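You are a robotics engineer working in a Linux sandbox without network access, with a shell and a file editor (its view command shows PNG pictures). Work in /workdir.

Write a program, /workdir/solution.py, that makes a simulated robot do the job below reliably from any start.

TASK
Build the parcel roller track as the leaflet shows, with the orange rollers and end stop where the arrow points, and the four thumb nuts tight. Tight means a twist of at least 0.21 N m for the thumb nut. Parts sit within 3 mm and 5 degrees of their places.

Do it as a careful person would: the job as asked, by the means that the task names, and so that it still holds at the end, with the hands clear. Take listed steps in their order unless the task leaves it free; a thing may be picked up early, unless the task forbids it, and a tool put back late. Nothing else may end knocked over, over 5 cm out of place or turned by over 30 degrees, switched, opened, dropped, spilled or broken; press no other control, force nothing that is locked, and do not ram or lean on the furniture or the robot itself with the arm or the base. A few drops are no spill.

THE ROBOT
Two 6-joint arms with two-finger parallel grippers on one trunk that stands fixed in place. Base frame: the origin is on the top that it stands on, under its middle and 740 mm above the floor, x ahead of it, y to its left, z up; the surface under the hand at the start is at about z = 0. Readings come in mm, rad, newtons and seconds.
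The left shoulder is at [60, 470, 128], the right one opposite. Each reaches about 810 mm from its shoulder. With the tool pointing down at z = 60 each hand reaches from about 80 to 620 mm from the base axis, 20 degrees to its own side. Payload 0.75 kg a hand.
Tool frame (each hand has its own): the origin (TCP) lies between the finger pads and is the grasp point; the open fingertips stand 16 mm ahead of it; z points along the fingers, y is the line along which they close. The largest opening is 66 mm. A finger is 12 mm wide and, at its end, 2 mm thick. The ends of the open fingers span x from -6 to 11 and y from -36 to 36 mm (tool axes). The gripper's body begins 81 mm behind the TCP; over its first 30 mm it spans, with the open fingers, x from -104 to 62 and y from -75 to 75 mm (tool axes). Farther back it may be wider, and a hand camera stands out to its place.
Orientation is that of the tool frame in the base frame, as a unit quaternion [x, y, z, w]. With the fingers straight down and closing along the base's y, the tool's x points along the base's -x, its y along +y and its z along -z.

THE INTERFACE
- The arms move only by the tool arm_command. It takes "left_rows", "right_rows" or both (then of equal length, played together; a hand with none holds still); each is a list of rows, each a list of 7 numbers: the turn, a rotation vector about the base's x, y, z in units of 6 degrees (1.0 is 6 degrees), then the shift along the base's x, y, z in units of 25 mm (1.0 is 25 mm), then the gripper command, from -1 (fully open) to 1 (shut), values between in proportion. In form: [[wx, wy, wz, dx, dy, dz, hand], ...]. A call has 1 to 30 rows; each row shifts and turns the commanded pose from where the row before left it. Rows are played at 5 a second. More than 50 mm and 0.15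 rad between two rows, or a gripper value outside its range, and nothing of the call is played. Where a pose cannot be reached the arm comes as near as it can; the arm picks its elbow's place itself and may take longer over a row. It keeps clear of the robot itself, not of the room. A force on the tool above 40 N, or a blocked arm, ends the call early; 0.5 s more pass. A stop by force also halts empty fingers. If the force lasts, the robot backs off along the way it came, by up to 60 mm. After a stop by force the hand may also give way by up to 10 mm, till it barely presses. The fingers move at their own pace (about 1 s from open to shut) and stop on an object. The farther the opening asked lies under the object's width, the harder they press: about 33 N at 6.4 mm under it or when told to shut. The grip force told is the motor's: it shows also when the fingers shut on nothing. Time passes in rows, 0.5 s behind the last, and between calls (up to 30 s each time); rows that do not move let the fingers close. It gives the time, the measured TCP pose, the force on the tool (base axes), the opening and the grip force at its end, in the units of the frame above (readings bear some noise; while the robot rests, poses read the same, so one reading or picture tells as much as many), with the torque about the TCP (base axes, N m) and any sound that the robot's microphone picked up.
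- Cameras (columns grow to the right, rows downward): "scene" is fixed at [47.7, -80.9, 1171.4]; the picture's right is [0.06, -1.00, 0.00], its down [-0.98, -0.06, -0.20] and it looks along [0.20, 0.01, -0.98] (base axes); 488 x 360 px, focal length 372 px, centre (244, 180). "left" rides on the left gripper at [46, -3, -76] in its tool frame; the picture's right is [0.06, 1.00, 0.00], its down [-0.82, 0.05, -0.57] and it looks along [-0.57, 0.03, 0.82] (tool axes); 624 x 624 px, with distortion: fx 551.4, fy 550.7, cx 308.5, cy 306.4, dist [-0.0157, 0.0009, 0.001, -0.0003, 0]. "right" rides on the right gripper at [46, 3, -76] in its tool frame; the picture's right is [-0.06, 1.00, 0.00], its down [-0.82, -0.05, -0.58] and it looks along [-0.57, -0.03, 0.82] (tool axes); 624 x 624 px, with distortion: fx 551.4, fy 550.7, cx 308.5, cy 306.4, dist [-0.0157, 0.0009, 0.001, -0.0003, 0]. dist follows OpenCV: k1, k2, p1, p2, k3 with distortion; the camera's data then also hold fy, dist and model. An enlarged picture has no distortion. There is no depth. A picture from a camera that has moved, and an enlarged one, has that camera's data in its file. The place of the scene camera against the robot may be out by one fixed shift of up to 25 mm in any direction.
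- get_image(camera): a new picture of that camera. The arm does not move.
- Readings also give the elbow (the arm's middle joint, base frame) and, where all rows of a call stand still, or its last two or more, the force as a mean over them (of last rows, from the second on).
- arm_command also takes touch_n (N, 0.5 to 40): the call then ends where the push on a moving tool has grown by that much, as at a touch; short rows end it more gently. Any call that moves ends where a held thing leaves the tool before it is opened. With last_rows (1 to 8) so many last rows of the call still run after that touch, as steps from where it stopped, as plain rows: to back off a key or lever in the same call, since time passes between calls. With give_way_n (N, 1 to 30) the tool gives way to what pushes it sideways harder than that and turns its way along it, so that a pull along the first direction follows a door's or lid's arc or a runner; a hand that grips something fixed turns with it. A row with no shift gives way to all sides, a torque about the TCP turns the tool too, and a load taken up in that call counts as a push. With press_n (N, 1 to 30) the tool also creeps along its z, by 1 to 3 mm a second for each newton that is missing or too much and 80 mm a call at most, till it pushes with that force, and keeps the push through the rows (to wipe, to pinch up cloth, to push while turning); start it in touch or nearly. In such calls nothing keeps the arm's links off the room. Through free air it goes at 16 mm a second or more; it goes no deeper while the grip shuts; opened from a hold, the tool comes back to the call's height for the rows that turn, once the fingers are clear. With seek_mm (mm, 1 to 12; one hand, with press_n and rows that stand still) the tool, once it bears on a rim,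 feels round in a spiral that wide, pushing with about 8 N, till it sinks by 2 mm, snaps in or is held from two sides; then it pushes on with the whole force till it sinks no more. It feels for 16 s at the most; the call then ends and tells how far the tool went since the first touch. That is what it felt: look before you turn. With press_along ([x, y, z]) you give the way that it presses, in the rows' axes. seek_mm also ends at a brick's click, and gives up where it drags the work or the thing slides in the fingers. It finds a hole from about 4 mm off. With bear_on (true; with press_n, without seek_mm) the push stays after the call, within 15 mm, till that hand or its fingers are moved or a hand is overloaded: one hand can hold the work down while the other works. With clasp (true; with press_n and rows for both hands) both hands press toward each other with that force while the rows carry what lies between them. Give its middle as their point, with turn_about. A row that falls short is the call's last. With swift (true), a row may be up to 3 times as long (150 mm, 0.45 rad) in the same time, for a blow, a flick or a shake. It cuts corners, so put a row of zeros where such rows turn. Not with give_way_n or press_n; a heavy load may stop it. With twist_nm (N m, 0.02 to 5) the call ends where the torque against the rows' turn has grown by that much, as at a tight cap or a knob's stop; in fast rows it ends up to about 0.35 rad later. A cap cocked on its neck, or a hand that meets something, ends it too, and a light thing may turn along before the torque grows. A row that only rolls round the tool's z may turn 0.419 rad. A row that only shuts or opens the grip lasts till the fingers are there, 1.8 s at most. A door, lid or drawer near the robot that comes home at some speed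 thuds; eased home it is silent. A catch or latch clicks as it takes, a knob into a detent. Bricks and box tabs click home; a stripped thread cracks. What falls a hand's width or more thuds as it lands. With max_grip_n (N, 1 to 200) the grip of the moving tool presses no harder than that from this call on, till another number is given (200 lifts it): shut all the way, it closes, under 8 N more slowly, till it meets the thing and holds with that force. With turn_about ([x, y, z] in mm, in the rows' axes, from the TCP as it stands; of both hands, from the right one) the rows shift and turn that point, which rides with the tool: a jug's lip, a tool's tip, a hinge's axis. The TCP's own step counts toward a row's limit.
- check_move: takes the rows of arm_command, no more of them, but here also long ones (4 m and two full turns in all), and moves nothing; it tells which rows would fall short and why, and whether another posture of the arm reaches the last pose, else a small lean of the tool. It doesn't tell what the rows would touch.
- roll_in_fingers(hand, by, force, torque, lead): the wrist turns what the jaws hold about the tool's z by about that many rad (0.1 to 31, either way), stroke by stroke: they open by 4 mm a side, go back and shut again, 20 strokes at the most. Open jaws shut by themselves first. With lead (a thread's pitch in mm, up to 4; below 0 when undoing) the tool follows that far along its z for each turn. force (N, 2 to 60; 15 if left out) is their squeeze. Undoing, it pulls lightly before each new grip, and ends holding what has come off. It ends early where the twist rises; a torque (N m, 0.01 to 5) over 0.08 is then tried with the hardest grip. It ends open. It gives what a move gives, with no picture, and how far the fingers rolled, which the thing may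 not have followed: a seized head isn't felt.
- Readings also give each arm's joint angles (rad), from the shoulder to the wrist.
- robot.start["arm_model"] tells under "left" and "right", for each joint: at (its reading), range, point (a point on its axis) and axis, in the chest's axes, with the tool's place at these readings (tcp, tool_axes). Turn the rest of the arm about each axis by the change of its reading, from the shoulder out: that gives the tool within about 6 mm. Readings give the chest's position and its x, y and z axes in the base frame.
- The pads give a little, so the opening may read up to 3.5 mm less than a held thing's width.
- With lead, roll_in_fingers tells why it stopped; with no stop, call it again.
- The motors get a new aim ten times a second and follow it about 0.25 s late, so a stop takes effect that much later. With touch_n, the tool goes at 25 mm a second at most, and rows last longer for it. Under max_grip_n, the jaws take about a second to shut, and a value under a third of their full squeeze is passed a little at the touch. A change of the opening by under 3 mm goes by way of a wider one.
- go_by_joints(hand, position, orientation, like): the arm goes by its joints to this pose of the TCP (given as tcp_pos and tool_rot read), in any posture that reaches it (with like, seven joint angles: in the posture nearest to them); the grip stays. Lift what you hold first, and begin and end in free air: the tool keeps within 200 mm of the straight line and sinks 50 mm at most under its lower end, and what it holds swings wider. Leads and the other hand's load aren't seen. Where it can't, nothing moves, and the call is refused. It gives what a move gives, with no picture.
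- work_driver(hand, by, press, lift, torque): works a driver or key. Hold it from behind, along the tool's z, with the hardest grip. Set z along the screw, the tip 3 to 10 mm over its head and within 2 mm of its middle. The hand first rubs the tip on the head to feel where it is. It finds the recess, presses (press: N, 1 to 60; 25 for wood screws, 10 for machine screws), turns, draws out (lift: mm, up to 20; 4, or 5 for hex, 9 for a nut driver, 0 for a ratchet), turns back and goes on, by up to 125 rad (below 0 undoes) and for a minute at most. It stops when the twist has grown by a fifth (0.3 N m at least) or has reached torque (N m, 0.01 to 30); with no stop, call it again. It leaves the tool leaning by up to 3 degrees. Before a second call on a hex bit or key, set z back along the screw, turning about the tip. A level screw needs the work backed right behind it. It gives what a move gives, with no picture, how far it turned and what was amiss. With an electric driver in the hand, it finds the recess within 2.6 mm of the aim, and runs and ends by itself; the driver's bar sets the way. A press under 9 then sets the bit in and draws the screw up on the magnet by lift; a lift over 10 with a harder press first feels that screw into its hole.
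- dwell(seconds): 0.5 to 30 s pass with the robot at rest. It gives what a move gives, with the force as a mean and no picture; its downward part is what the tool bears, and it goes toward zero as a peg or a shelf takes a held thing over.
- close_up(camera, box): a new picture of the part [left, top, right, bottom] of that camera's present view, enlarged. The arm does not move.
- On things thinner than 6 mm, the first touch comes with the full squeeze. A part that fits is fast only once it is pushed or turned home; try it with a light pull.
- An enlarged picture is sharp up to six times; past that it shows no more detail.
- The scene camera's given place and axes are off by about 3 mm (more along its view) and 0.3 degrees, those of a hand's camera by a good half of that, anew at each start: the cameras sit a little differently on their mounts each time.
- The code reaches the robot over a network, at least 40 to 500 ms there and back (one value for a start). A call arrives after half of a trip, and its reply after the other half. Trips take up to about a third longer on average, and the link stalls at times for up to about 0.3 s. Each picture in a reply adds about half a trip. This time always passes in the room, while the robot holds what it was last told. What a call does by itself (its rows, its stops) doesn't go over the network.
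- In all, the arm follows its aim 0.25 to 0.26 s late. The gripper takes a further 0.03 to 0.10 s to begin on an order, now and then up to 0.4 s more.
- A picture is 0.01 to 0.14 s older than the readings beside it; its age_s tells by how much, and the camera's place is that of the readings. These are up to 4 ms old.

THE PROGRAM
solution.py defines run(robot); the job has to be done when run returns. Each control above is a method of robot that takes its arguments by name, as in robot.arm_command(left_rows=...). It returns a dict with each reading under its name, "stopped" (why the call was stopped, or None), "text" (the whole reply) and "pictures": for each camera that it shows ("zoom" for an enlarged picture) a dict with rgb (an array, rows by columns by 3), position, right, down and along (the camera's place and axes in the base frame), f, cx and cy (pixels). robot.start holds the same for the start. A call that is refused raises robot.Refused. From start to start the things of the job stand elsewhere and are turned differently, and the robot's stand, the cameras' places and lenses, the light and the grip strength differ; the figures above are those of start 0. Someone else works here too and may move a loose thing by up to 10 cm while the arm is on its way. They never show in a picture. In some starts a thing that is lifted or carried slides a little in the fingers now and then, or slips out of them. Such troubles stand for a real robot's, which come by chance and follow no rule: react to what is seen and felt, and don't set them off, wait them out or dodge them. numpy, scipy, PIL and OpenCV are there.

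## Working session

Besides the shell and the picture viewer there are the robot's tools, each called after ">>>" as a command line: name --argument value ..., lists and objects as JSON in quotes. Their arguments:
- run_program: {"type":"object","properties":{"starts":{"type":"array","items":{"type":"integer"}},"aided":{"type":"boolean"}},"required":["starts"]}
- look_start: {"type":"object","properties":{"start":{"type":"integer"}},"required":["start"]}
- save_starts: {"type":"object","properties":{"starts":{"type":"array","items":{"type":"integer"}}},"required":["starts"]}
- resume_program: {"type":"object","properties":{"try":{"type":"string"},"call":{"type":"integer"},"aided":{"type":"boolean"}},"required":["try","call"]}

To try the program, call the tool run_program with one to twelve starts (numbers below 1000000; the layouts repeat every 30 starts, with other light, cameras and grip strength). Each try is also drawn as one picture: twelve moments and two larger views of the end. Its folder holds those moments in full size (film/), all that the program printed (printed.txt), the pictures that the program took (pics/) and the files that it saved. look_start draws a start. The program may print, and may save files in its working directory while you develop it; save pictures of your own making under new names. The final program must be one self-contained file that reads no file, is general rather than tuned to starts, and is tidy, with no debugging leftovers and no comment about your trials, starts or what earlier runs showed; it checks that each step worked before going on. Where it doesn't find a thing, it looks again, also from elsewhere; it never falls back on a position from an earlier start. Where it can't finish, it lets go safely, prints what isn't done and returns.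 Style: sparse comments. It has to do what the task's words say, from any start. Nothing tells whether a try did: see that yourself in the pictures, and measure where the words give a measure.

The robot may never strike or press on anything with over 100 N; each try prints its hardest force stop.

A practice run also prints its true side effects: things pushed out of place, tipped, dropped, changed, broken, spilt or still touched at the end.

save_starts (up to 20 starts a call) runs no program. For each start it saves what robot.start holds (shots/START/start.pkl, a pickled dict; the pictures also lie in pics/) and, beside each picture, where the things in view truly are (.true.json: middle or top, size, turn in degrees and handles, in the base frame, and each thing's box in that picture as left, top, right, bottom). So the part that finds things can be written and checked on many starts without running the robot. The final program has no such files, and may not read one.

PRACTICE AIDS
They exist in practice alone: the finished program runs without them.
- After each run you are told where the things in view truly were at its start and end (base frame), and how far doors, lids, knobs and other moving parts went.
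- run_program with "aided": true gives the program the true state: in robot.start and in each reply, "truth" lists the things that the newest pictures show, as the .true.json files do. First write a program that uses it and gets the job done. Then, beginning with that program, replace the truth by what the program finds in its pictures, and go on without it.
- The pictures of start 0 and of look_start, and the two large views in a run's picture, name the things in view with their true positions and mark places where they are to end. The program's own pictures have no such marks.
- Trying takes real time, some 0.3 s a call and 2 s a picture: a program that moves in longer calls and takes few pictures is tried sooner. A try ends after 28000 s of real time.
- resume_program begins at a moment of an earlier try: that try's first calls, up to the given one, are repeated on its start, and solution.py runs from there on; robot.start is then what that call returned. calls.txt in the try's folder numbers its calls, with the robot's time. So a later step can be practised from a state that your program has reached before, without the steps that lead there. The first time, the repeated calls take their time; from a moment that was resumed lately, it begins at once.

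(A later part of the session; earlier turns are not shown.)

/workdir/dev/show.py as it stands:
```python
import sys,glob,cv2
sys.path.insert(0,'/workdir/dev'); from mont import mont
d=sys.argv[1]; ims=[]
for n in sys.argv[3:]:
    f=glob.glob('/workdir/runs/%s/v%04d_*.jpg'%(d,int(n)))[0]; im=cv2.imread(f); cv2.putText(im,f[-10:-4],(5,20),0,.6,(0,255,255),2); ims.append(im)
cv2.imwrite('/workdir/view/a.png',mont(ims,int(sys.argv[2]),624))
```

View /workdir/runs/025_start0/film.png

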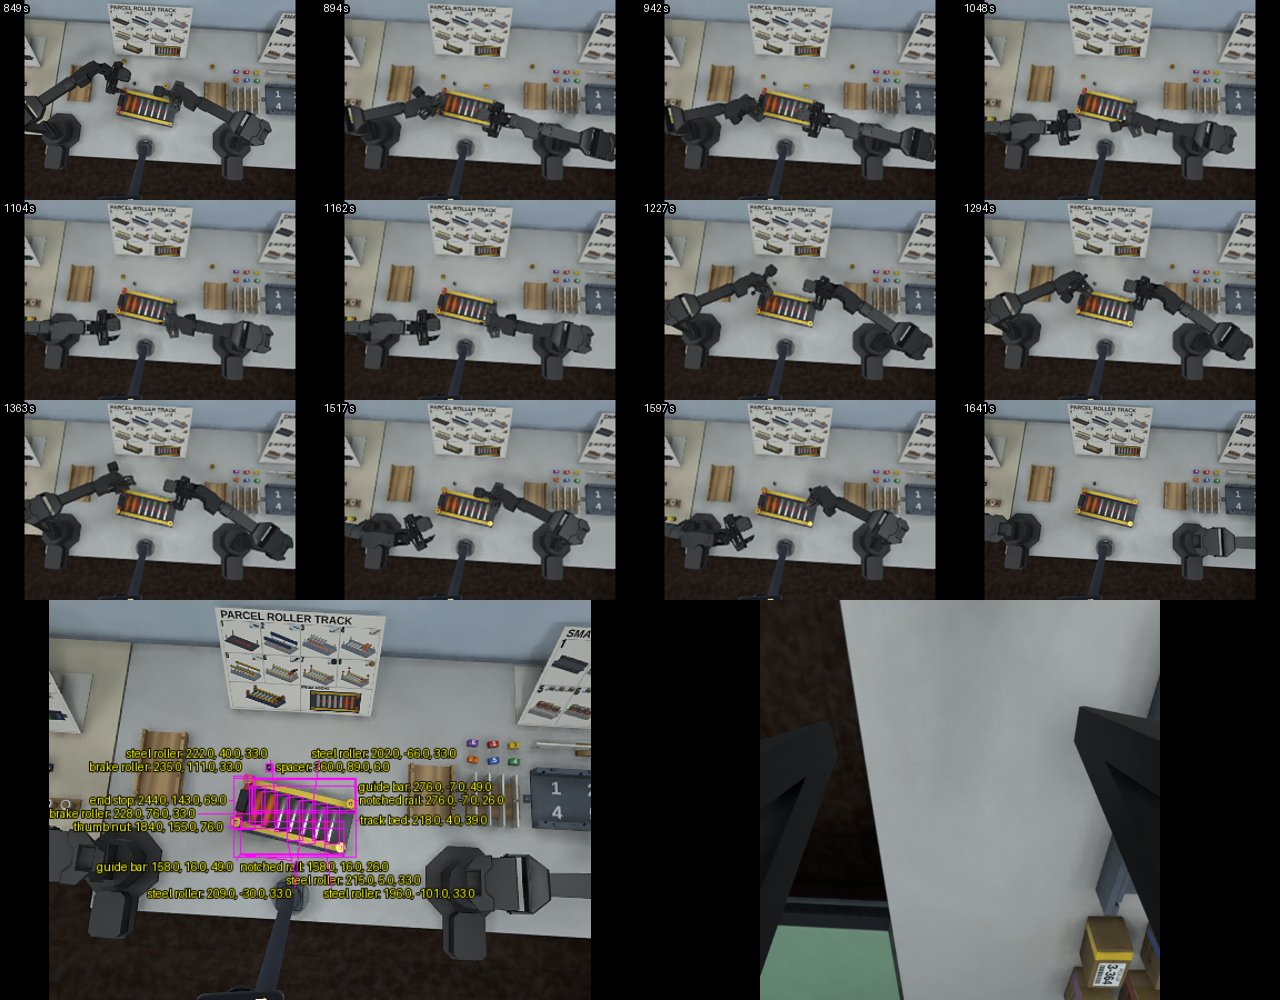

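```bash
cd /workdir; grep -n "" runs/025_start0/printed.txt | sed -n '/pick nut right at \[354/,/thread True/p' | cut -c1-120 | head -50;  sed -n '/thread True z 75.2/,/tighten True/p' runs/025_start0/printed.txt | cut -c1-120 | head -70; python3 dev/show.py 025_start0 4 781 790 796 795 928 927 944 943
```

```text
80:  pick nut right at [354. -96.] cost 3.5 tilt 0 -> [-142.   60.   68.]
81:      g780 z76.0 e[ 1.16  1.08 -0.84] r[ 0.21 -0.4   0.01] f[-2. -3.  1.]
82:   v781 r sh0.52 bed(219.1 2.9 79.95) nut 70:0.67 low:
83:      g783 z39.0 e[-0.42 -0.51 -1.74] r[-0.28 -0.   -0.09] f[0. 0. 1.]
84:      g784 z25.0 e[-2.05  0.86 -1.24] r[0.28 0.37 0.02] f[ 1. -1.  2.]
85:      g785 z19.0 e[-0.32 -0.67 -1.45] r[-0.09 -0.18  0.16] f[1. 0. 2.]
86:      g786 z19.0 e[-0.78  0.96  0.84] r[0.16 0.2  0.18] f[-3. -2. -1.]
87:      g787 z19.0 e[-0.43  0.06 -0.39] r[-0.01 -0.02  0.26] f[2. 1. 0.]
88:      g789 z82.9 e[0.73 0.51 0.59] r[-0.14 -0.04 -0.16] f[ 2.  1. -3.]
89:   v790 r sh0.71 bed(218.9 2.9 79.89) nut 97:0.81 slid[ 1.7  -0.79  1.26  0.51 -0.21 -0.42] sd[0.85 0.39 0.78 1.26 1.
90:      g792 z111.8 e[-0.6   0.53  0.9 ] r[0.17 0.12 0.04] f[ 1. -0.  2.]
91:      g794 z104.8 e[-0.77  0.23  0.46] r[0.19 0.09 0.17] f[1. 1. 1.]
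92:   v796 r sh0.56 bed(218.7 2.1 79.94) nut 83:0.55 slid[ 3.12 -0.72  2.39  0.51 -0.06 -0.44] sd[0.76 0.42 0.93 1.38 1.
93:   v795 l sh0.49 bed(218.8 2.2 79.96) nut 80:0.67 slid[ 4.33 -0.64  1.1   0.54  2.22 -0.41] sd[0.38 0.39 0.24 1.46 1.
94:      g797 z103.8 e[-1.85  0.11  0.24] r[-0.1   0.29 -0.03] f[ 1.  5. -1.]
95:      g798 z103.8 e[ 0.17 -1.13 -0.81] r[-0.02 -0.11 -0.04] f[1. 2. 0.]
96:      g799 z103.8 e[-0.05 -0.88 -0.24] r[-0.05 -0.02 -0.17] f[-0. -2. -1.]
97:   v801 r sh0.49 bed(218.7 2.1 79.96) nut 80:0.65 slid[ 4.34 -0.77  1.15  0.63  2.18 -0.4 ] sd[0.65 0.4  0.73 1.5  1.
98:   v800 l sh0.48 bed(218.8 2.1 79.96) nut 77:0.59 slid[ 4.24 -0.75  1.34  0.55  1.86 -0.46] sd[0.35 0.34 0.23 1.28 1.
99:      g802 z101.1 e[0.56 0.29 1.3 ] r[ 0.26  0.12 -0.1 ] f[-1. -2.  1.]
100:      g803 z98.1 e[-0.25 -1.2  -0.58] r[-0.25  0.05  0.36] f[-1.  1.  2.]
101:      g804 z98.1 e[0.05 0.73 0.34] r[ 0.18  0.04 -0.08] f[-0. -2. -2.]
102:   thread False z 84.2 [ 0.  -0.8 -1.5]
103:      g807 z107.4 e[0.13 3.33 5.97] r[0.9  0.01 0.03] f[ 0.  1. -2.]
104:      g808 z104.6 e[-0.6   2.15  3.78] r[-1.29  2.08 -0.49] f[-0.  2. -1.]
105:      g809 z104.6 e[-0.41  1.08  2.61] r[-1.31  1.2   0.04] f[ 2.  3. -1.]
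106:   v811 r sh0.52 bed(218.7 2.1 79.95) nut 82:0.64 slid[ 4.12 -0.77  1.38  0.57  1.74 -0.38] sd[0.6  0.42 0.71 1.41 1
107:   v810 l sh0.45 bed(218.8 2.1 79.96) nut 79:0.62 slid[ 4.21 -0.74  1.29  0.51  1.6  -0.43] sd[0.34 0.35 0.23 1.24 1
108:      g812 z101.1 e[-0.34 -0.22  3.35] r[-1.04  0.89 -0.04] f[ 2.  4. -0.]
109:      g813 z101.1 e[ 0.05 -1.22  1.26] r[-1.    0.49 -0.14] f[ 1.  4. -0.]
110:      g814 z101.1 e[ 0.04 -1.43  0.94] r[-0.95  0.46 -0.14] f[ 2.  3. -1.]
111:      g815 z98.1 e[-0.82 -0.83  1.56] r[-0.3   0.02 -0.06] f[ 1.  3. -1.]
112:      g816 z98.1 e[-1.69 -1.17 -0.98] r[-0.08  0.14 -0.  ] f[-1. -1.  0.]
113:      g817 z98.1 e[-1.27 -0.09  0.51] r[-0.33  0.15  0.03] f[-1. -3. -1.]
114:      g818 z98.1 e[0.79 0.2  0.45] r[-0.03  0.04  0.24] f[ 2.  4. -0.]
115:      g819 z98.1 e[ 0.76 -0.    0.42] r[0.01 0.06 0.19] f[1. 4. 0.]
116:   thread True z 76.3 [-1.2  0.1 -2.7]
   thread True z 75.2 [ 4.1 -6.  -2.2]
      g979 z94.2 e[1.65 1.47 2.6 ] r[1.76 0.28 0.69] f[-1.  3. -0.]
      g980 z94.2 e[-0.2   0.56  2.99] r[1.13 0.48 0.45] f[ 3. -4. -1.]
      g981 z94.2 e[-1.02  1.37  2.02] r[0.93 0.44 0.48] f[ 2. -5.  1.]
      g982 z94.2 e[-1.95  0.26  1.09] r[ 0.45  0.71 -0.12] f[ 3. -4. -1.]
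      g987 z93.1 e[ 0.56  0.76 -0.32] r[ 0.49 -0.15  0.14] f[-2.  2.  0.]
      g988 z93.1 e[-0.76 -0.23  0.65] r[0.02 0.11 0.2 ] f[ 4. -6.  0.]
      g989 z93.1 e[-0.41  0.28 -0.32] r[ 0.02 -0.02 -0.31] f[ 1. -2.  2.]
      g994 z92.0 e[ 0.52 -0.39  0.95] r[-0.14  0.06  0.09] f[-1.  2. -1.]
   [996] arm_command stopped=stopped in row 5 (left hand): the torque grew by the amount asked; the commanded pose is no
      g999 z91.7 e[ 0.33 -0.18  4.61] r[ 1.13 -0.62  0.18] f[-1.  2.  0.]
      g1000 z91.7 e[ 0.47 -0.72  4.61] r[ 0.82 -0.49  0.21] f[ 0. -1.  0.]
      g1001 z91.7 e[ 1.07 -2.5   4.05] r[ 0.17 -0.64  0.12] f[ 1. -3.  1.]
      g1002 z91.7 e[ 0.79 -0.62  0.9 ] r[ 0.11 -0.23  0.07] f[ 2. -2.  1.]
   tighten False twist 0.04 room 5.6 h 72.7
      g1009 z91.4 e[ 1.39  0.09 -4.93] r[0.57 0.24 0.38] f[-2.  4. -0.]
      g1010 z91.4 e[ 0.14  0.39 -2.62] r[ 0.42  0.44 -0.44] f[ 3. -5. -1.]
      g1011 z91.4 e[ 0.69  1.68 -1.54] r[0.44 0.02 0.23] f[ 3. -4. -0.]
      g1012 z91.4 e[ 0.72 -0.34  0.17] r[0.   0.07 0.02] f[-0. -0. -3.]
   [1014] arm_command stopped=stopped in row 5 (left hand): the torque grew by the amount asked; the commanded pose is n
      g1017 z91.1 e[ 0.73 -1.25 -1.13] r[ 1.99 -0.53 -0.35] f[-1.  2.  0.]
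      g1018 z91.1 e[ 0.13 -2.65  0.99] r[ 1.41 -0.56 -0.24] f[ 2. -2. -0.]
      g1019 z91.1 e[ 1.95 -2.96  3.11] r[ 0.18 -0.37 -0.2 ] f[ 4. -4. -0.]
      g1020 z91.1 e[ 0.58 -0.94  2.11] r[ 0.24 -0.33 -0.2 ] f[ 3. -4. -0.]
   tighten False twist 0.00 room 5.6 h 72.1
      g1027 z90.8 e[ 1.91 -0.44  1.38] r[-0.12 -0.37  0.54] f[-2.  3.  0.]
      g1028 z90.8 e[ 0.41  0.04 -0.1 ] r[ 0.15 -0.08  0.05] f[ 0. -2.  1.]
      g1033 z89.7 e[ 6.71 22.03 -5.42] r[ 3.53  1.1  -2.63] f[-11.  28.   9.]
      g1034 z89.7 e[ 0.72 -6.28  3.22] r[-0.92 -0.48  0.25] f[ 0. -0. -2.]
      g1035 z89.7 e[-0.59 -3.22  1.97] r[-0.4  -0.33 -0.15] f[ 4. -4. -0.]
      g1036 z89.7 e[-1.19 -0.28  0.39] r[-0.04  0.17 -0.06] f[ 1. -1.  1.]
   [1038] arm_command stopped=stopped in row 12 (left hand): the held thing left the tool; the commanded pose is now the
      g1041 z88.9 e[ 1.3  -0.92  2.99] r[0.68 1.52 0.53] f[ 3. -4.  1.]
      g1042 z88.9 e[ 1.7  -0.49  3.37] r[0.68 1.04 0.28] f[ 3. -4.  0.]
      g1043 z88.9 e[ 0.28 -0.47  3.77] r[ 0.69  0.49 -0.24] f[ 3. -5. -1.]
      g1044 z88.9 e[-0.23  0.49  2.68] r[0.38 0.32 0.25] f[ 4. -4. -1.]
   tighten False twist 0.05 room 5.6 h 69.9
      g1051 z88.6 e[-1.36  0.36  1.55] r[ 0.15  0.32 -0.31] f[-0. -0.  2.]
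      g1052 z88.6 e[-0.78  0.49  0.56] r[ 0.15  0.28 -0.17] f[ 0. -0.  2.]
      g1053 z88.6 e[-0.63  0.71  0.34] r[ 0.23  0.25 -0.22] f[-1.  0.  0.]
      g1054 z88.6 e[-0.2  -0.23 -0.5 ] r[-0.06  0.03  0.04] f[ 1. -1. -0.]
      g1059 z87.5 e[ 0.72 -0.28  0.58] r[-0.03  0.06 -0.04] f[-2.  3. -1.]
      g1060 z87.5 e[ 0.39  0.52 -0.1 ] r[-0.03  0.05 -0.03] f[ 3. -4.  1.]
      g1065 z87.0 e[-2.58 -0.8  -0.09] r[ 0.05  0.11 -0.14] f[-2.  4. -0.]
      g1066 z87.0 e[ 0.27 -0.62 -0.14] r[ 0.1  -0.12 -0.12] f[-3.  3.  1.]
   tighten False twist 0.03 room 5.6 h 68.0
      g1073 z87.0 e[ 0.42 -0.24 -0.02] r[-0.02 -0.06 -0.17] f[ 2. -4. -1.]
   [1075] arm_command stopped=stopped in row 8 (left hand): the torque grew by the amount asked; the commanded pose is n
      g1078 z87.0 e[ 1.22 -1.23  5.51] r[1.23 0.21 0.44] f[-2.  2. -0.]
      g1079 z87.0 e[ 1.19 -1.46  5.83] r[1.2  0.24 0.47] f[-0. -0. -0.]
      g1080 z87.0 e[ 1.57 -2.66  5.58] r[0.62 0.25 0.39] f[ 2. -2.  1.]
      g1081 z87.0 e[ 1.16 -1.6   1.57] r[0.43 0.25 0.13] f[ 2. -2.  0.]
   [1083] arm_command stopped=stopped in row 4 (left hand): the torque grew by the amount asked; the commanded pose is n
   tighten True twist 0.38 room 5.6 h 68.0
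```

View /workdir/view/a.png

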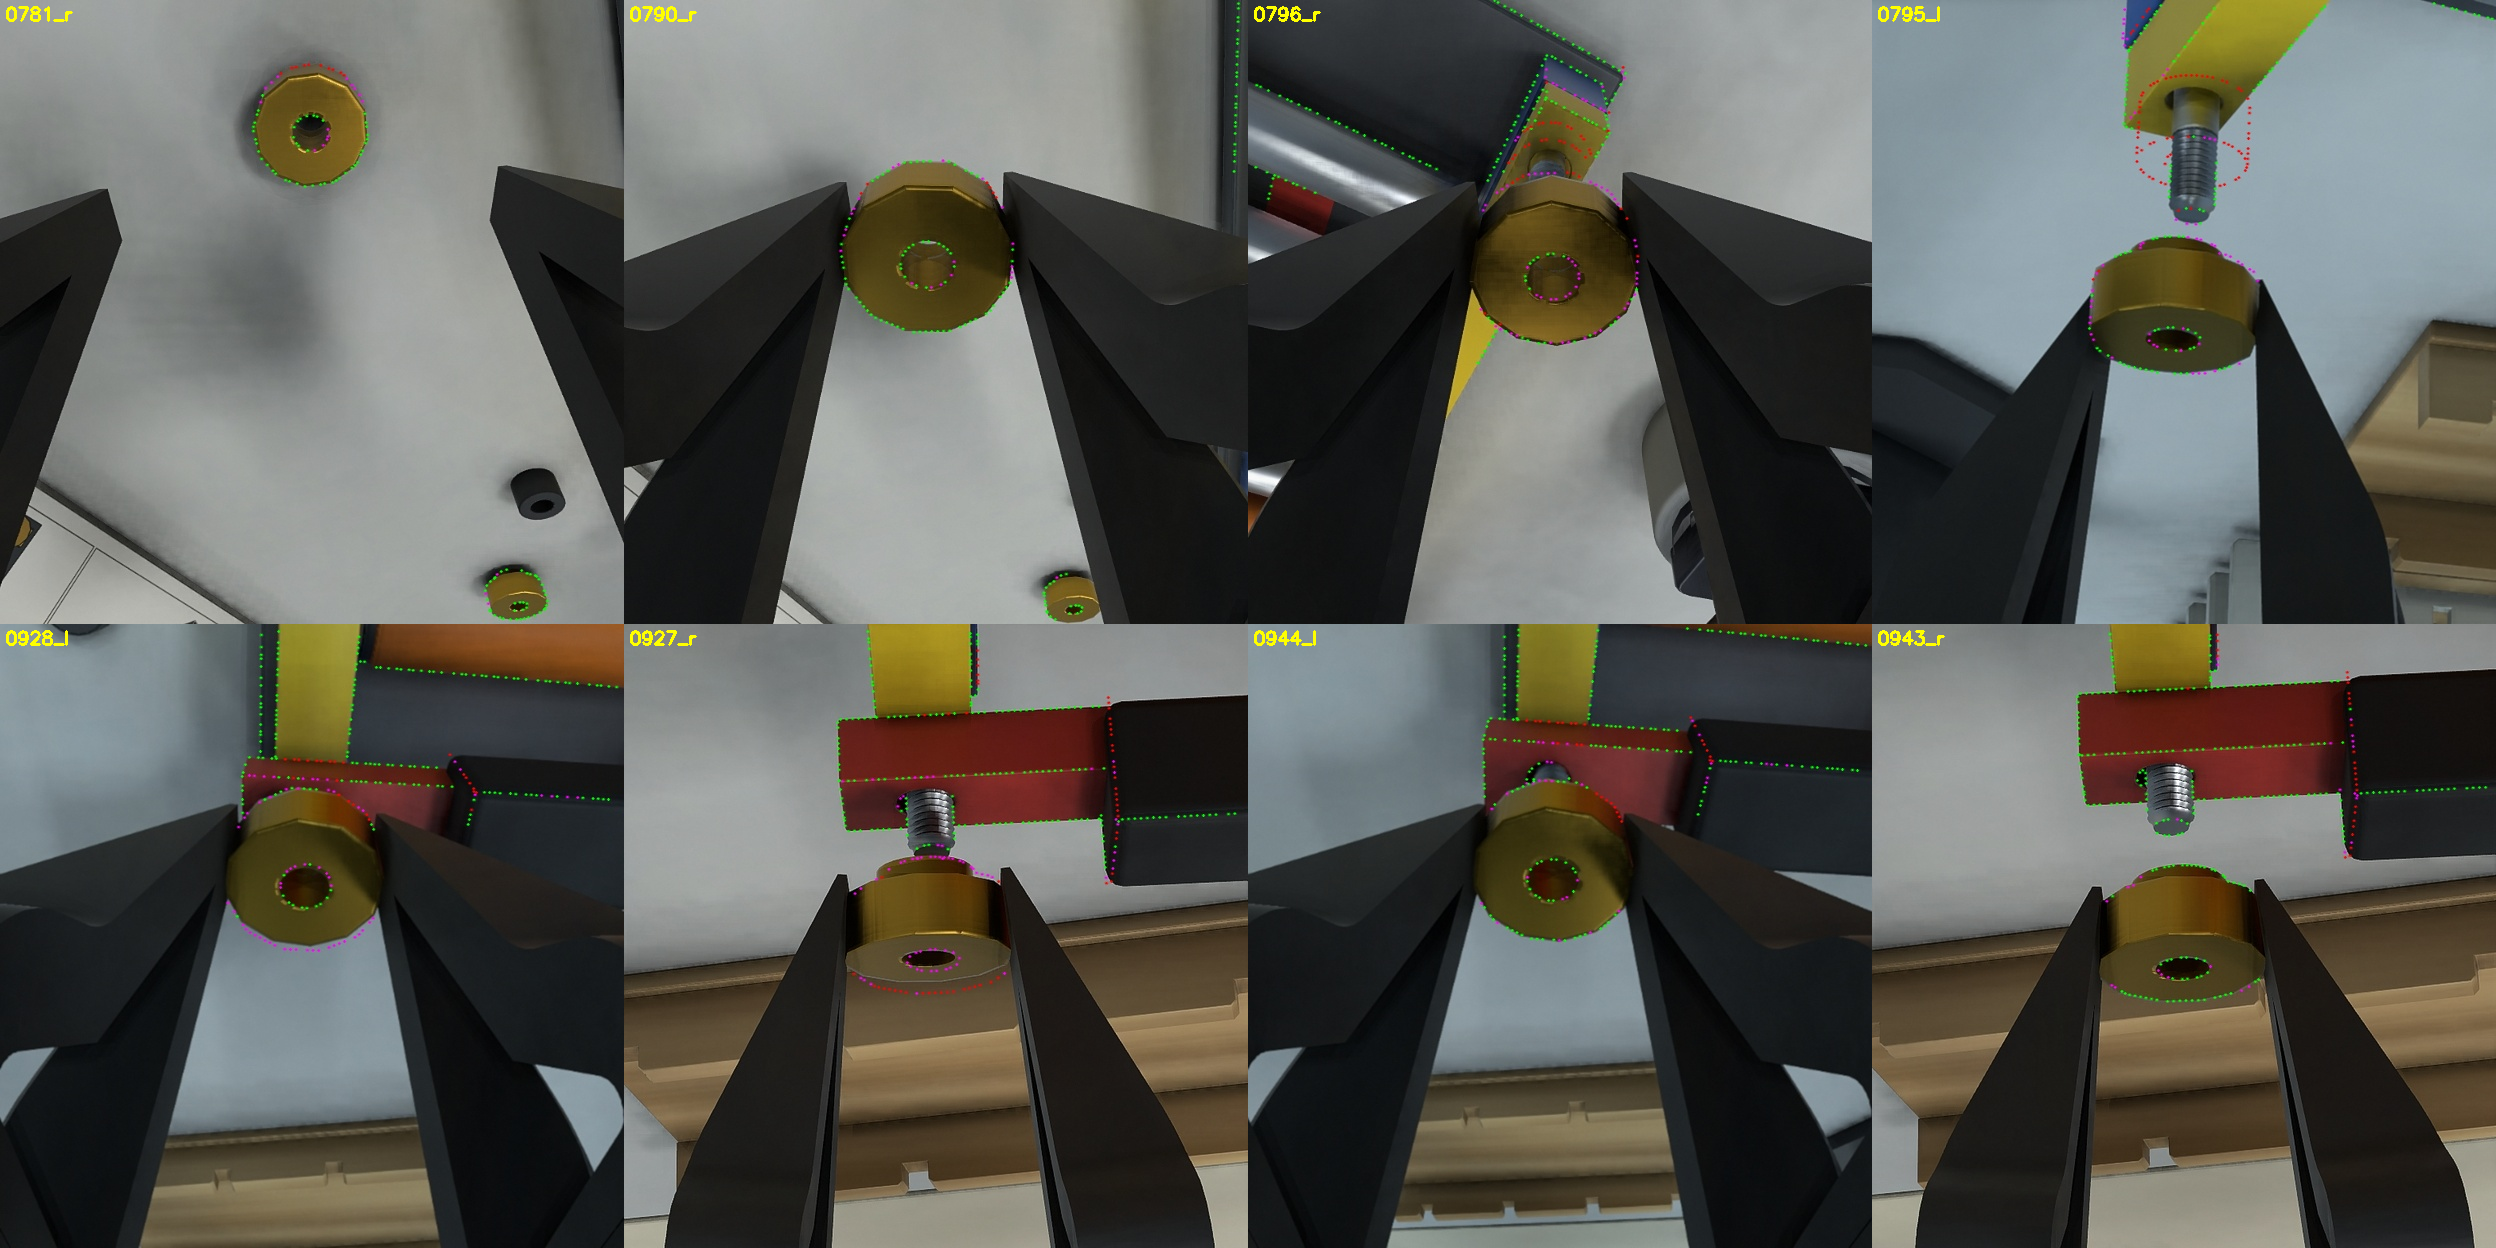

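```bash
cd /workdir; wc -l src/*.py dev/hook.py; cat src/a_base.py src/b_shapes.py
```

```text
   92 src/a_base.py
  192 src/b_shapes.py
  187 src/c_view.py
  129 src/d_arm.py
  307 src/e_world.py
  142 src/f_find.py
  201 src/g_plan.py
  172 src/h_rig.py
  407 src/i_job.py
   85 dev/hook.py
 1914 total
"""Builds the parcel roller track. Lengths are in mm, angles in rad."""
import os

os.environ.setdefault('OPENBLAS_NUM_THREADS', '1')

import cv2
import numpy as np
from scipy.linalg import block_diag
from scipy.optimize import linear_sum_assignment
from scipy.spatial import ConvexHull
from scipy.spatial.transform import Rotation

cv2.setNumThreads(1)
PI = np.pi
DEG = PI / 180


# ---------------------------------------------------------------- poses

def pose(p=(0, 0, 0), R=None):
    T = np.eye(4)
    T[:3, 3] = p
    if R is not None:
        T[:3, :3] = R
    return T


def turn(axis, angle):
    """Rotation about x, y or z, or a stack of them."""
    i, j = {'x': (1, 2), 'y': (2, 0), 'z': (0, 1)}[axis]
    T = np.tile(np.eye(4), np.shape(angle) + (1, 1))
    T[..., i, i] = T[..., j, j] = np.cos(angle)
    T[..., j, i] = np.sin(angle)
    T[..., i, j] = -np.sin(angle)
    return T


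def shift(x=0., y=0., z=0.):
    return pose((x, y, z))


def flat(x, y, z, yaw):
    return shift(x, y, z) @ turn('z', yaw)


def inv(T):
    return np.linalg.inv(T)


def exp6(x):
    return pose(x[:3], cv2.Rodrigues(np.array(x[3:], float))[0])


def log6(T):
    return np.r_[T[:3, 3], Rotation.from_matrix(T[:3, :3]).as_rotvec()]


def apply(T, X):
    return np.asarray(X, float) @ np.swapaxes(T[..., :3, :3], -1, -2) + (T[:3, 3] if T.ndim == 2 else T[..., None, :3, 3])


def adjoint(T):
    """Maps a small motion in the frame T to the same motion about the base's origin."""
    R, A = T[:3, :3], np.zeros((6, 6))
    A[:3, :3] = A[3:, 3:] = R
    A[:3, 3:] = np.cross(T[:3, 3], R.T).T
    return A


def norm(v):
    return np.linalg.norm(v, axis=-1)


def unit(v):
    return v / np.maximum(norm(v), 1e-12)[..., None]


def wrap(a):
    return (a + PI) % (2 * PI) - PI


def yaw_of(T):
    return np.arctan2(T[1, 0], T[0, 0])


def between(A, B, t):
    """Poses on the straight way from A to B."""
    d = log6(inv(A) @ B)
    return np.array([A @ exp6(d * k) for k in t])


DOWN = turn('y', PI)


# ---------------------------------------------------------------- the kit

TABLE, GREY, RED, BLUE, YELLOW, BLACK, STEEL, ORANGE, WOOD, BRASS, ROBOT, HOLE = range(12)
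CORNER, ROD, DECAL = range(3)
STUD_X, STUD_Y, STUD_TOP = 142., 60., 78.
PITCH, TIGHT, FIRM = 1.25, .21, .36
NOTCHES = 36. * np.arange(-3, 4)
RACK_HEIGHT = 23.6
AXES = {'x': np.eye(3)[[1, 2, 0]], 'y': np.array([[1., 0, 0], [0, 0, 1], [0, -1, 0]]), 'z': np.eye(3)}


def circle(r, centre=(0, 0), n=32):
    a = np.arange(n) * 2 * PI / n
    return r * np.c_[np.cos(a), np.sin(a)] + centre


def rect(x0, x1, y0, y1):
    return np.array([[x0, y0], [x1, y0], [x1, y1], [x0, y1]], float)


def prism(poly, lo, hi, axis='z'):
    return np.array([[*p, z] for p in poly for z in (lo, hi)]) @ AXES[axis]


class Shape:
    """Convex solids, which hide and block, and the edges that a camera sees."""

    def __init__(self, rough=.17, creases=True):
        self.solids, self.edges, self.boxes, self.rounding = [], [], [], []
        self.rough, self.creases = rough, creases

    def solid(self, points, material, axis='z', radius=0.):
        planes = np.unique(ConvexHull(points).equations.round(5), axis=0)
        self.solids.append((planes[:, :3], -planes[:, 3], material))
        self.boxes.append([np.min(points, 0), np.max(points, 0)])
        self.rounding.append((AXES[axis], radius))
        return self

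    def edge(self, a, b, n1, n2, material, kind, radius=0.):
        self.edges.append(np.r_[a, b, n1, n2, material, kind, radius])

    def outline(self, poly, lo, hi, material, radius, axis='z', sides=True, bottom=True):
        M = AXES[axis]
        d = unit(np.roll(poly, -1, 0) - poly)
        n = np.c_[d[:, 1], -d[:, 0], 0 * d[:, 0]] @ M
        for i, (a, b) in enumerate(zip(poly, np.roll(poly, -1, 0))):
            for z, face in [(hi, M[2])] + [(lo, -M[2])] * bottom:
                self.edge(np.r_[a, z] @ M, np.r_[b, z] @ M, n[i], face, material, CORNER, radius)
            if sides and d[i - 1, 0] * d[i, 1] > d[i - 1, 1] * d[i, 0]:
                self.edge(np.r_[a, lo] @ M, np.r_[a, hi] @ M, n[i - 1], n[i], material, CORNER, radius)
        return self

    def box(self, x, y, height, material, radius, bottom=True):
        poly = rect(-x, x, -y, y)
        return self.solid(prism(poly, 0, height), material).outline(poly, 0, height, material, radius, bottom=bottom)

    def rod(self, r, lo, hi, material, radius, centre=(0, 0), axis='z'):
        M = AXES[axis]
        self.solid(prism(circle(1.02 * r, centre, 12), lo, hi, axis), material, axis, r)
        for a, b in (lo, hi), (hi, lo):
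            self.edge(np.r_[centre, a] @ M, np.r_[centre, b] @ M, M[0], M[1], material, ROD, r)
        return self if radius is None else self.outline(circle(r, centre), lo, hi, material, radius, axis, sides=False)

    def stud(self, centre):
        rim = np.c_[circle(3, centre, 24), np.full(24, STUD_TOP)]
        for a, b in zip(rim, np.roll(rim, -1, 0)):
            self.edge(a, b, unit(np.cross(unit(b - a), [0, 0, 1]) + [0, 0, 1]), [0, 0, 1], STEEL, CORNER)
        return self.rod(3.9, 10, STUD_TOP - 2, STEEL, None, centre).solid(prism(circle(3.1, centre, 8), 70, STUD_TOP), STEEL)

    def decal(self, poly, z, material, up=1):
        for a, b in zip(poly, np.roll(poly, -1, 0)):
            d = unit(b - a)
            self.edge(np.r_[a, z], np.r_[b, z], [0, 0, up], [d[1], -d[0], 0], material, DECAL)
        return self

    def holes(self, r, xs, top):
        for x in xs:
            self.decal(circle(r, (x, 0)), top, HOLE).decal(circle(r, (x, 0)), 0, HOLE, -1)
        return self

    def done(self):
        self.boxes = np.array(self.boxes)
        self.lo, self.hi = self.boxes[:, 0].min(0), self.boxes[:, 1].max(0)
        self.middle, self.size = (self.lo + self.hi) / 2, norm(self.hi - self.lo) / 2
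        if self.edges:
            E = np.array(self.edges)
            length = norm(E[:, 3:6] - E[:, :3])
            n = np.maximum(1, length.round()).astype(int)
            t = np.concatenate([(np.arange(k) + .5) / k for k in n])[:, None]
            self.E, self.step = np.repeat(E, n, 0), np.repeat(length / n, n)
            self.X = self.E[:, :3] * (1 - t) + self.E[:, 3:6] * t
            self.tangent = unit(self.E[:, 3:6] - self.E[:, :3])
            self.rank = np.arange(len(t)) * 0.6180339887 % 1
            self.skin = self.X[self.rank < self.step / 12]
        return self

    def contour(self, k, eye):
        """The edge points k seen from eye: place, outward direction, whether shown, whether an inner crease."""
        E, X = self.E[k], self.X[k]
        n1, n2, kind, r = E[:, 6:9], E[:, 9:12], E[:, 13:14], E[:, 14:]
        v = unit(eye - X)
        f1, f2 = (n1 * v).sum(1, keepdims=True), (n2 * v).sum(1, keepdims=True)
        crease = (kind == CORNER) & (f1 > 0) & (f2 > 0)
        out = unit(np.cross(self.tangent[k], v))
        side = (out * np.where(crease, n1 - n2, np.where(kind == DECAL, n2, n1 + n2))).sum(1, keepdims=True)
        out = np.where((side < 0) & (kind != ROD), -out, out)
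        shown = (kind == ROD) | (f1 > .15 * (kind == DECAL)) | (kind == CORNER) & (f2 > 0)
        X = X - (kind == CORNER) * r * (n1 + n2) / (1 + (n1 * n2).sum(1, keepdims=True))
        shown &= ~crease | self.creases
        return X + r * np.where(crease, unit(n1 + n2), out), out, shown[:, 0], crease[:, 0]


def bed_shape():
    arrow = np.array([[-108.3, -10], [52.7, -10], [52.7, -29.7], [113.1, 0], [52.7, 29.7], [52.7, 10], [-108.3, 10]])
    s = Shape().box(160, 75, 10, GREY, .9, bottom=False).decal(arrow, 10.35, RED)
    s.solid(prism(arrow[[0, 1, 5, 6]], 1, 10.35), RED).solid(prism(arrow[2:5], 1, 10.35), RED)
    for centre in rect(-STUD_X, STUD_X, -STUD_Y, STUD_Y):
        s.stud(centre)
    return s.done()


def rail_shape():
    w, c, floor = 3.5, 1.5, 19.7
    poly = [(-156, 0), (156, 0), (156, 30)]
    for x in NOTCHES[::-1]:
        poly += [(x + w + c, 30), (x + w, 30 - c), (x + w, floor), (x - w, floor), (x - w, 30 - c), (x - w - c, 30)]
    s = Shape().outline(np.array(poly + [(-156, 30)], float), -9, 9, BLUE, .55, 'y')
    s.solid(prism(rect(-156, 156, -9, 9), 0, floor), BLUE)
    for a, b in zip(np.r_[-156, NOTCHES + w], np.r_[NOTCHES - w, 156]):
        tooth = [(a, floor), (b, floor), (b, 30 - c), (b - c * (b < 156), 30), (a + c * (a > -156), 30), (a, 30 - c)]
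        s.solid(prism(tooth, -9, 9, 'y'), BLUE)
    return s.holes(4.75, (-STUD_X, STUD_X), 30).done()


def roller_shape(material):
    s = Shape(.25).rod(10, -46.1, 46.1, material, .6, axis='x').rod(9, -49.1, 49.1, BLACK, .4, axis='x')
    return s.rod(3, -66, 66, STEEL, .4, axis='x').done()


def nut_shape():
    head = circle(14, n=12) @ turn('z', 15 * DEG)[:2, :2]
    s = Shape(.3, creases=False).solid(prism(head, 5, 15), BRASS, radius=14).outline(head, 5, 15, BRASS, .3)
    return s.rod(7.7, 0, 5, BRASS, .1).decal(circle(4.3), 15, HOLE).done()


def block(x0, x1, y0, y1, z0, z1, material=ROBOT, shape=None):
    return (shape or Shape()).solid(prism(rect(x0, x1, y0, y1), z0, z1), material)


SHAPES = {
    'bed': bed_shape(),
    'rail': rail_shape(),
    'steel': roller_shape(STEEL),
    'orange': roller_shape(ORANGE),
    'bar': Shape().box(156, 8, 16, YELLOW, .5).holes(4.75, (-STUD_X, STUD_X), 16).done(),
    'stop': Shape().box(74, 9, 12, RED, .5).box(30, 13, 24, BLACK, 3, bottom=False).holes(4.75, (-STUD_Y, STUD_Y), 12).done(),
    'spacer': Shape().rod(9.5, 0, 12, BLACK, .4).holes(4.65, [0], 12).done(),
    'nut': nut_shape(),
}
COUNT = {'bed': 1, 'rail': 2, 'bar': 2, 'stop': 1, 'orange': 2, 'steel': 5, 'nut': 4, 'spacer': 2}
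GOALS = {
    'rail': [shift(0, y, 10) for y in (-STUD_Y, STUD_Y)],
    'steel': [flat(x, 0, 32.7, PI / 2) for x in NOTCHES[:5]],
    'orange': [flat(x, 0, 32.7, PI / 2) for x in NOTCHES[5:]],
    'bar': [shift(0, y, 40) for y in (-STUD_Y, STUD_Y)],
    'stop': [flat(STUD_X, 0, 56, PI / 2)],
    'spacer': [shift(-STUD_X, y, 56) for y in (-STUD_Y, STUD_Y)],
    'nut': [shift(x, y, 68) for x, y in rect(-STUD_X, STUD_X, -STUD_Y, STUD_Y)],
}
ROLLERS, ROUND = ('steel', 'orange'), ('spacer', 'nut')
RACK = block(-66, 66, -29, 29, 0, 6, WOOD)
RACK = block(52, 62, -29, 29, 0, 27, WOOD, block(-62, -52, -29, 29, 0, 27, WOOD, RACK)).done()
MAST = block(-33, 33, -33, 33, 0, 700, shape=block(-48, 48, -48, 48, 0, 50)).done()
FOOT = Shape().rod(112, 0, 40, ROBOT, None).rod(62, 0, 175, ROBOT, None).done()
LEAFLET = block(0, 150, -216, 216, 0, 320).done()

# A finger's cross-sections in the tool frame: z, x from, x to, inner y, outer y.
FINGER = np.array([[16, -3, 8, 0, 2], [-36, -22, 24, 3.8, 23.5], [-54, -29, 29, 5.3, 26.5], [-81, -21, 21, 7, 26.5]])
PALM = block(-30, 30, -77, 77, -125, -81, shape=block(-40, 40, -40, 40, -245, -125))
PALM = block(-128, -30, -26, 26, -142, -84, shape=block(30, 62, -12, 12, -92, -66, shape=PALM)).done()
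LINK = block(-36, 36, -36, 36, 0, 300, shape=block(-60, 60, -50, 50, -55, 55)).done()


def finger_shape(side, grow=1.2):
    points = [[x, side * y, z + grow] for z, x0, x1, y0, y1 in FINGER
              for x in (x0 - grow, x1 + grow) for y in (y0 - grow / 2, y1 + grow)]
    return Shape().solid(np.array(points), ROBOT).done()


FINGERS = {side: finger_shape(side) for side in (-1, 1)}
```

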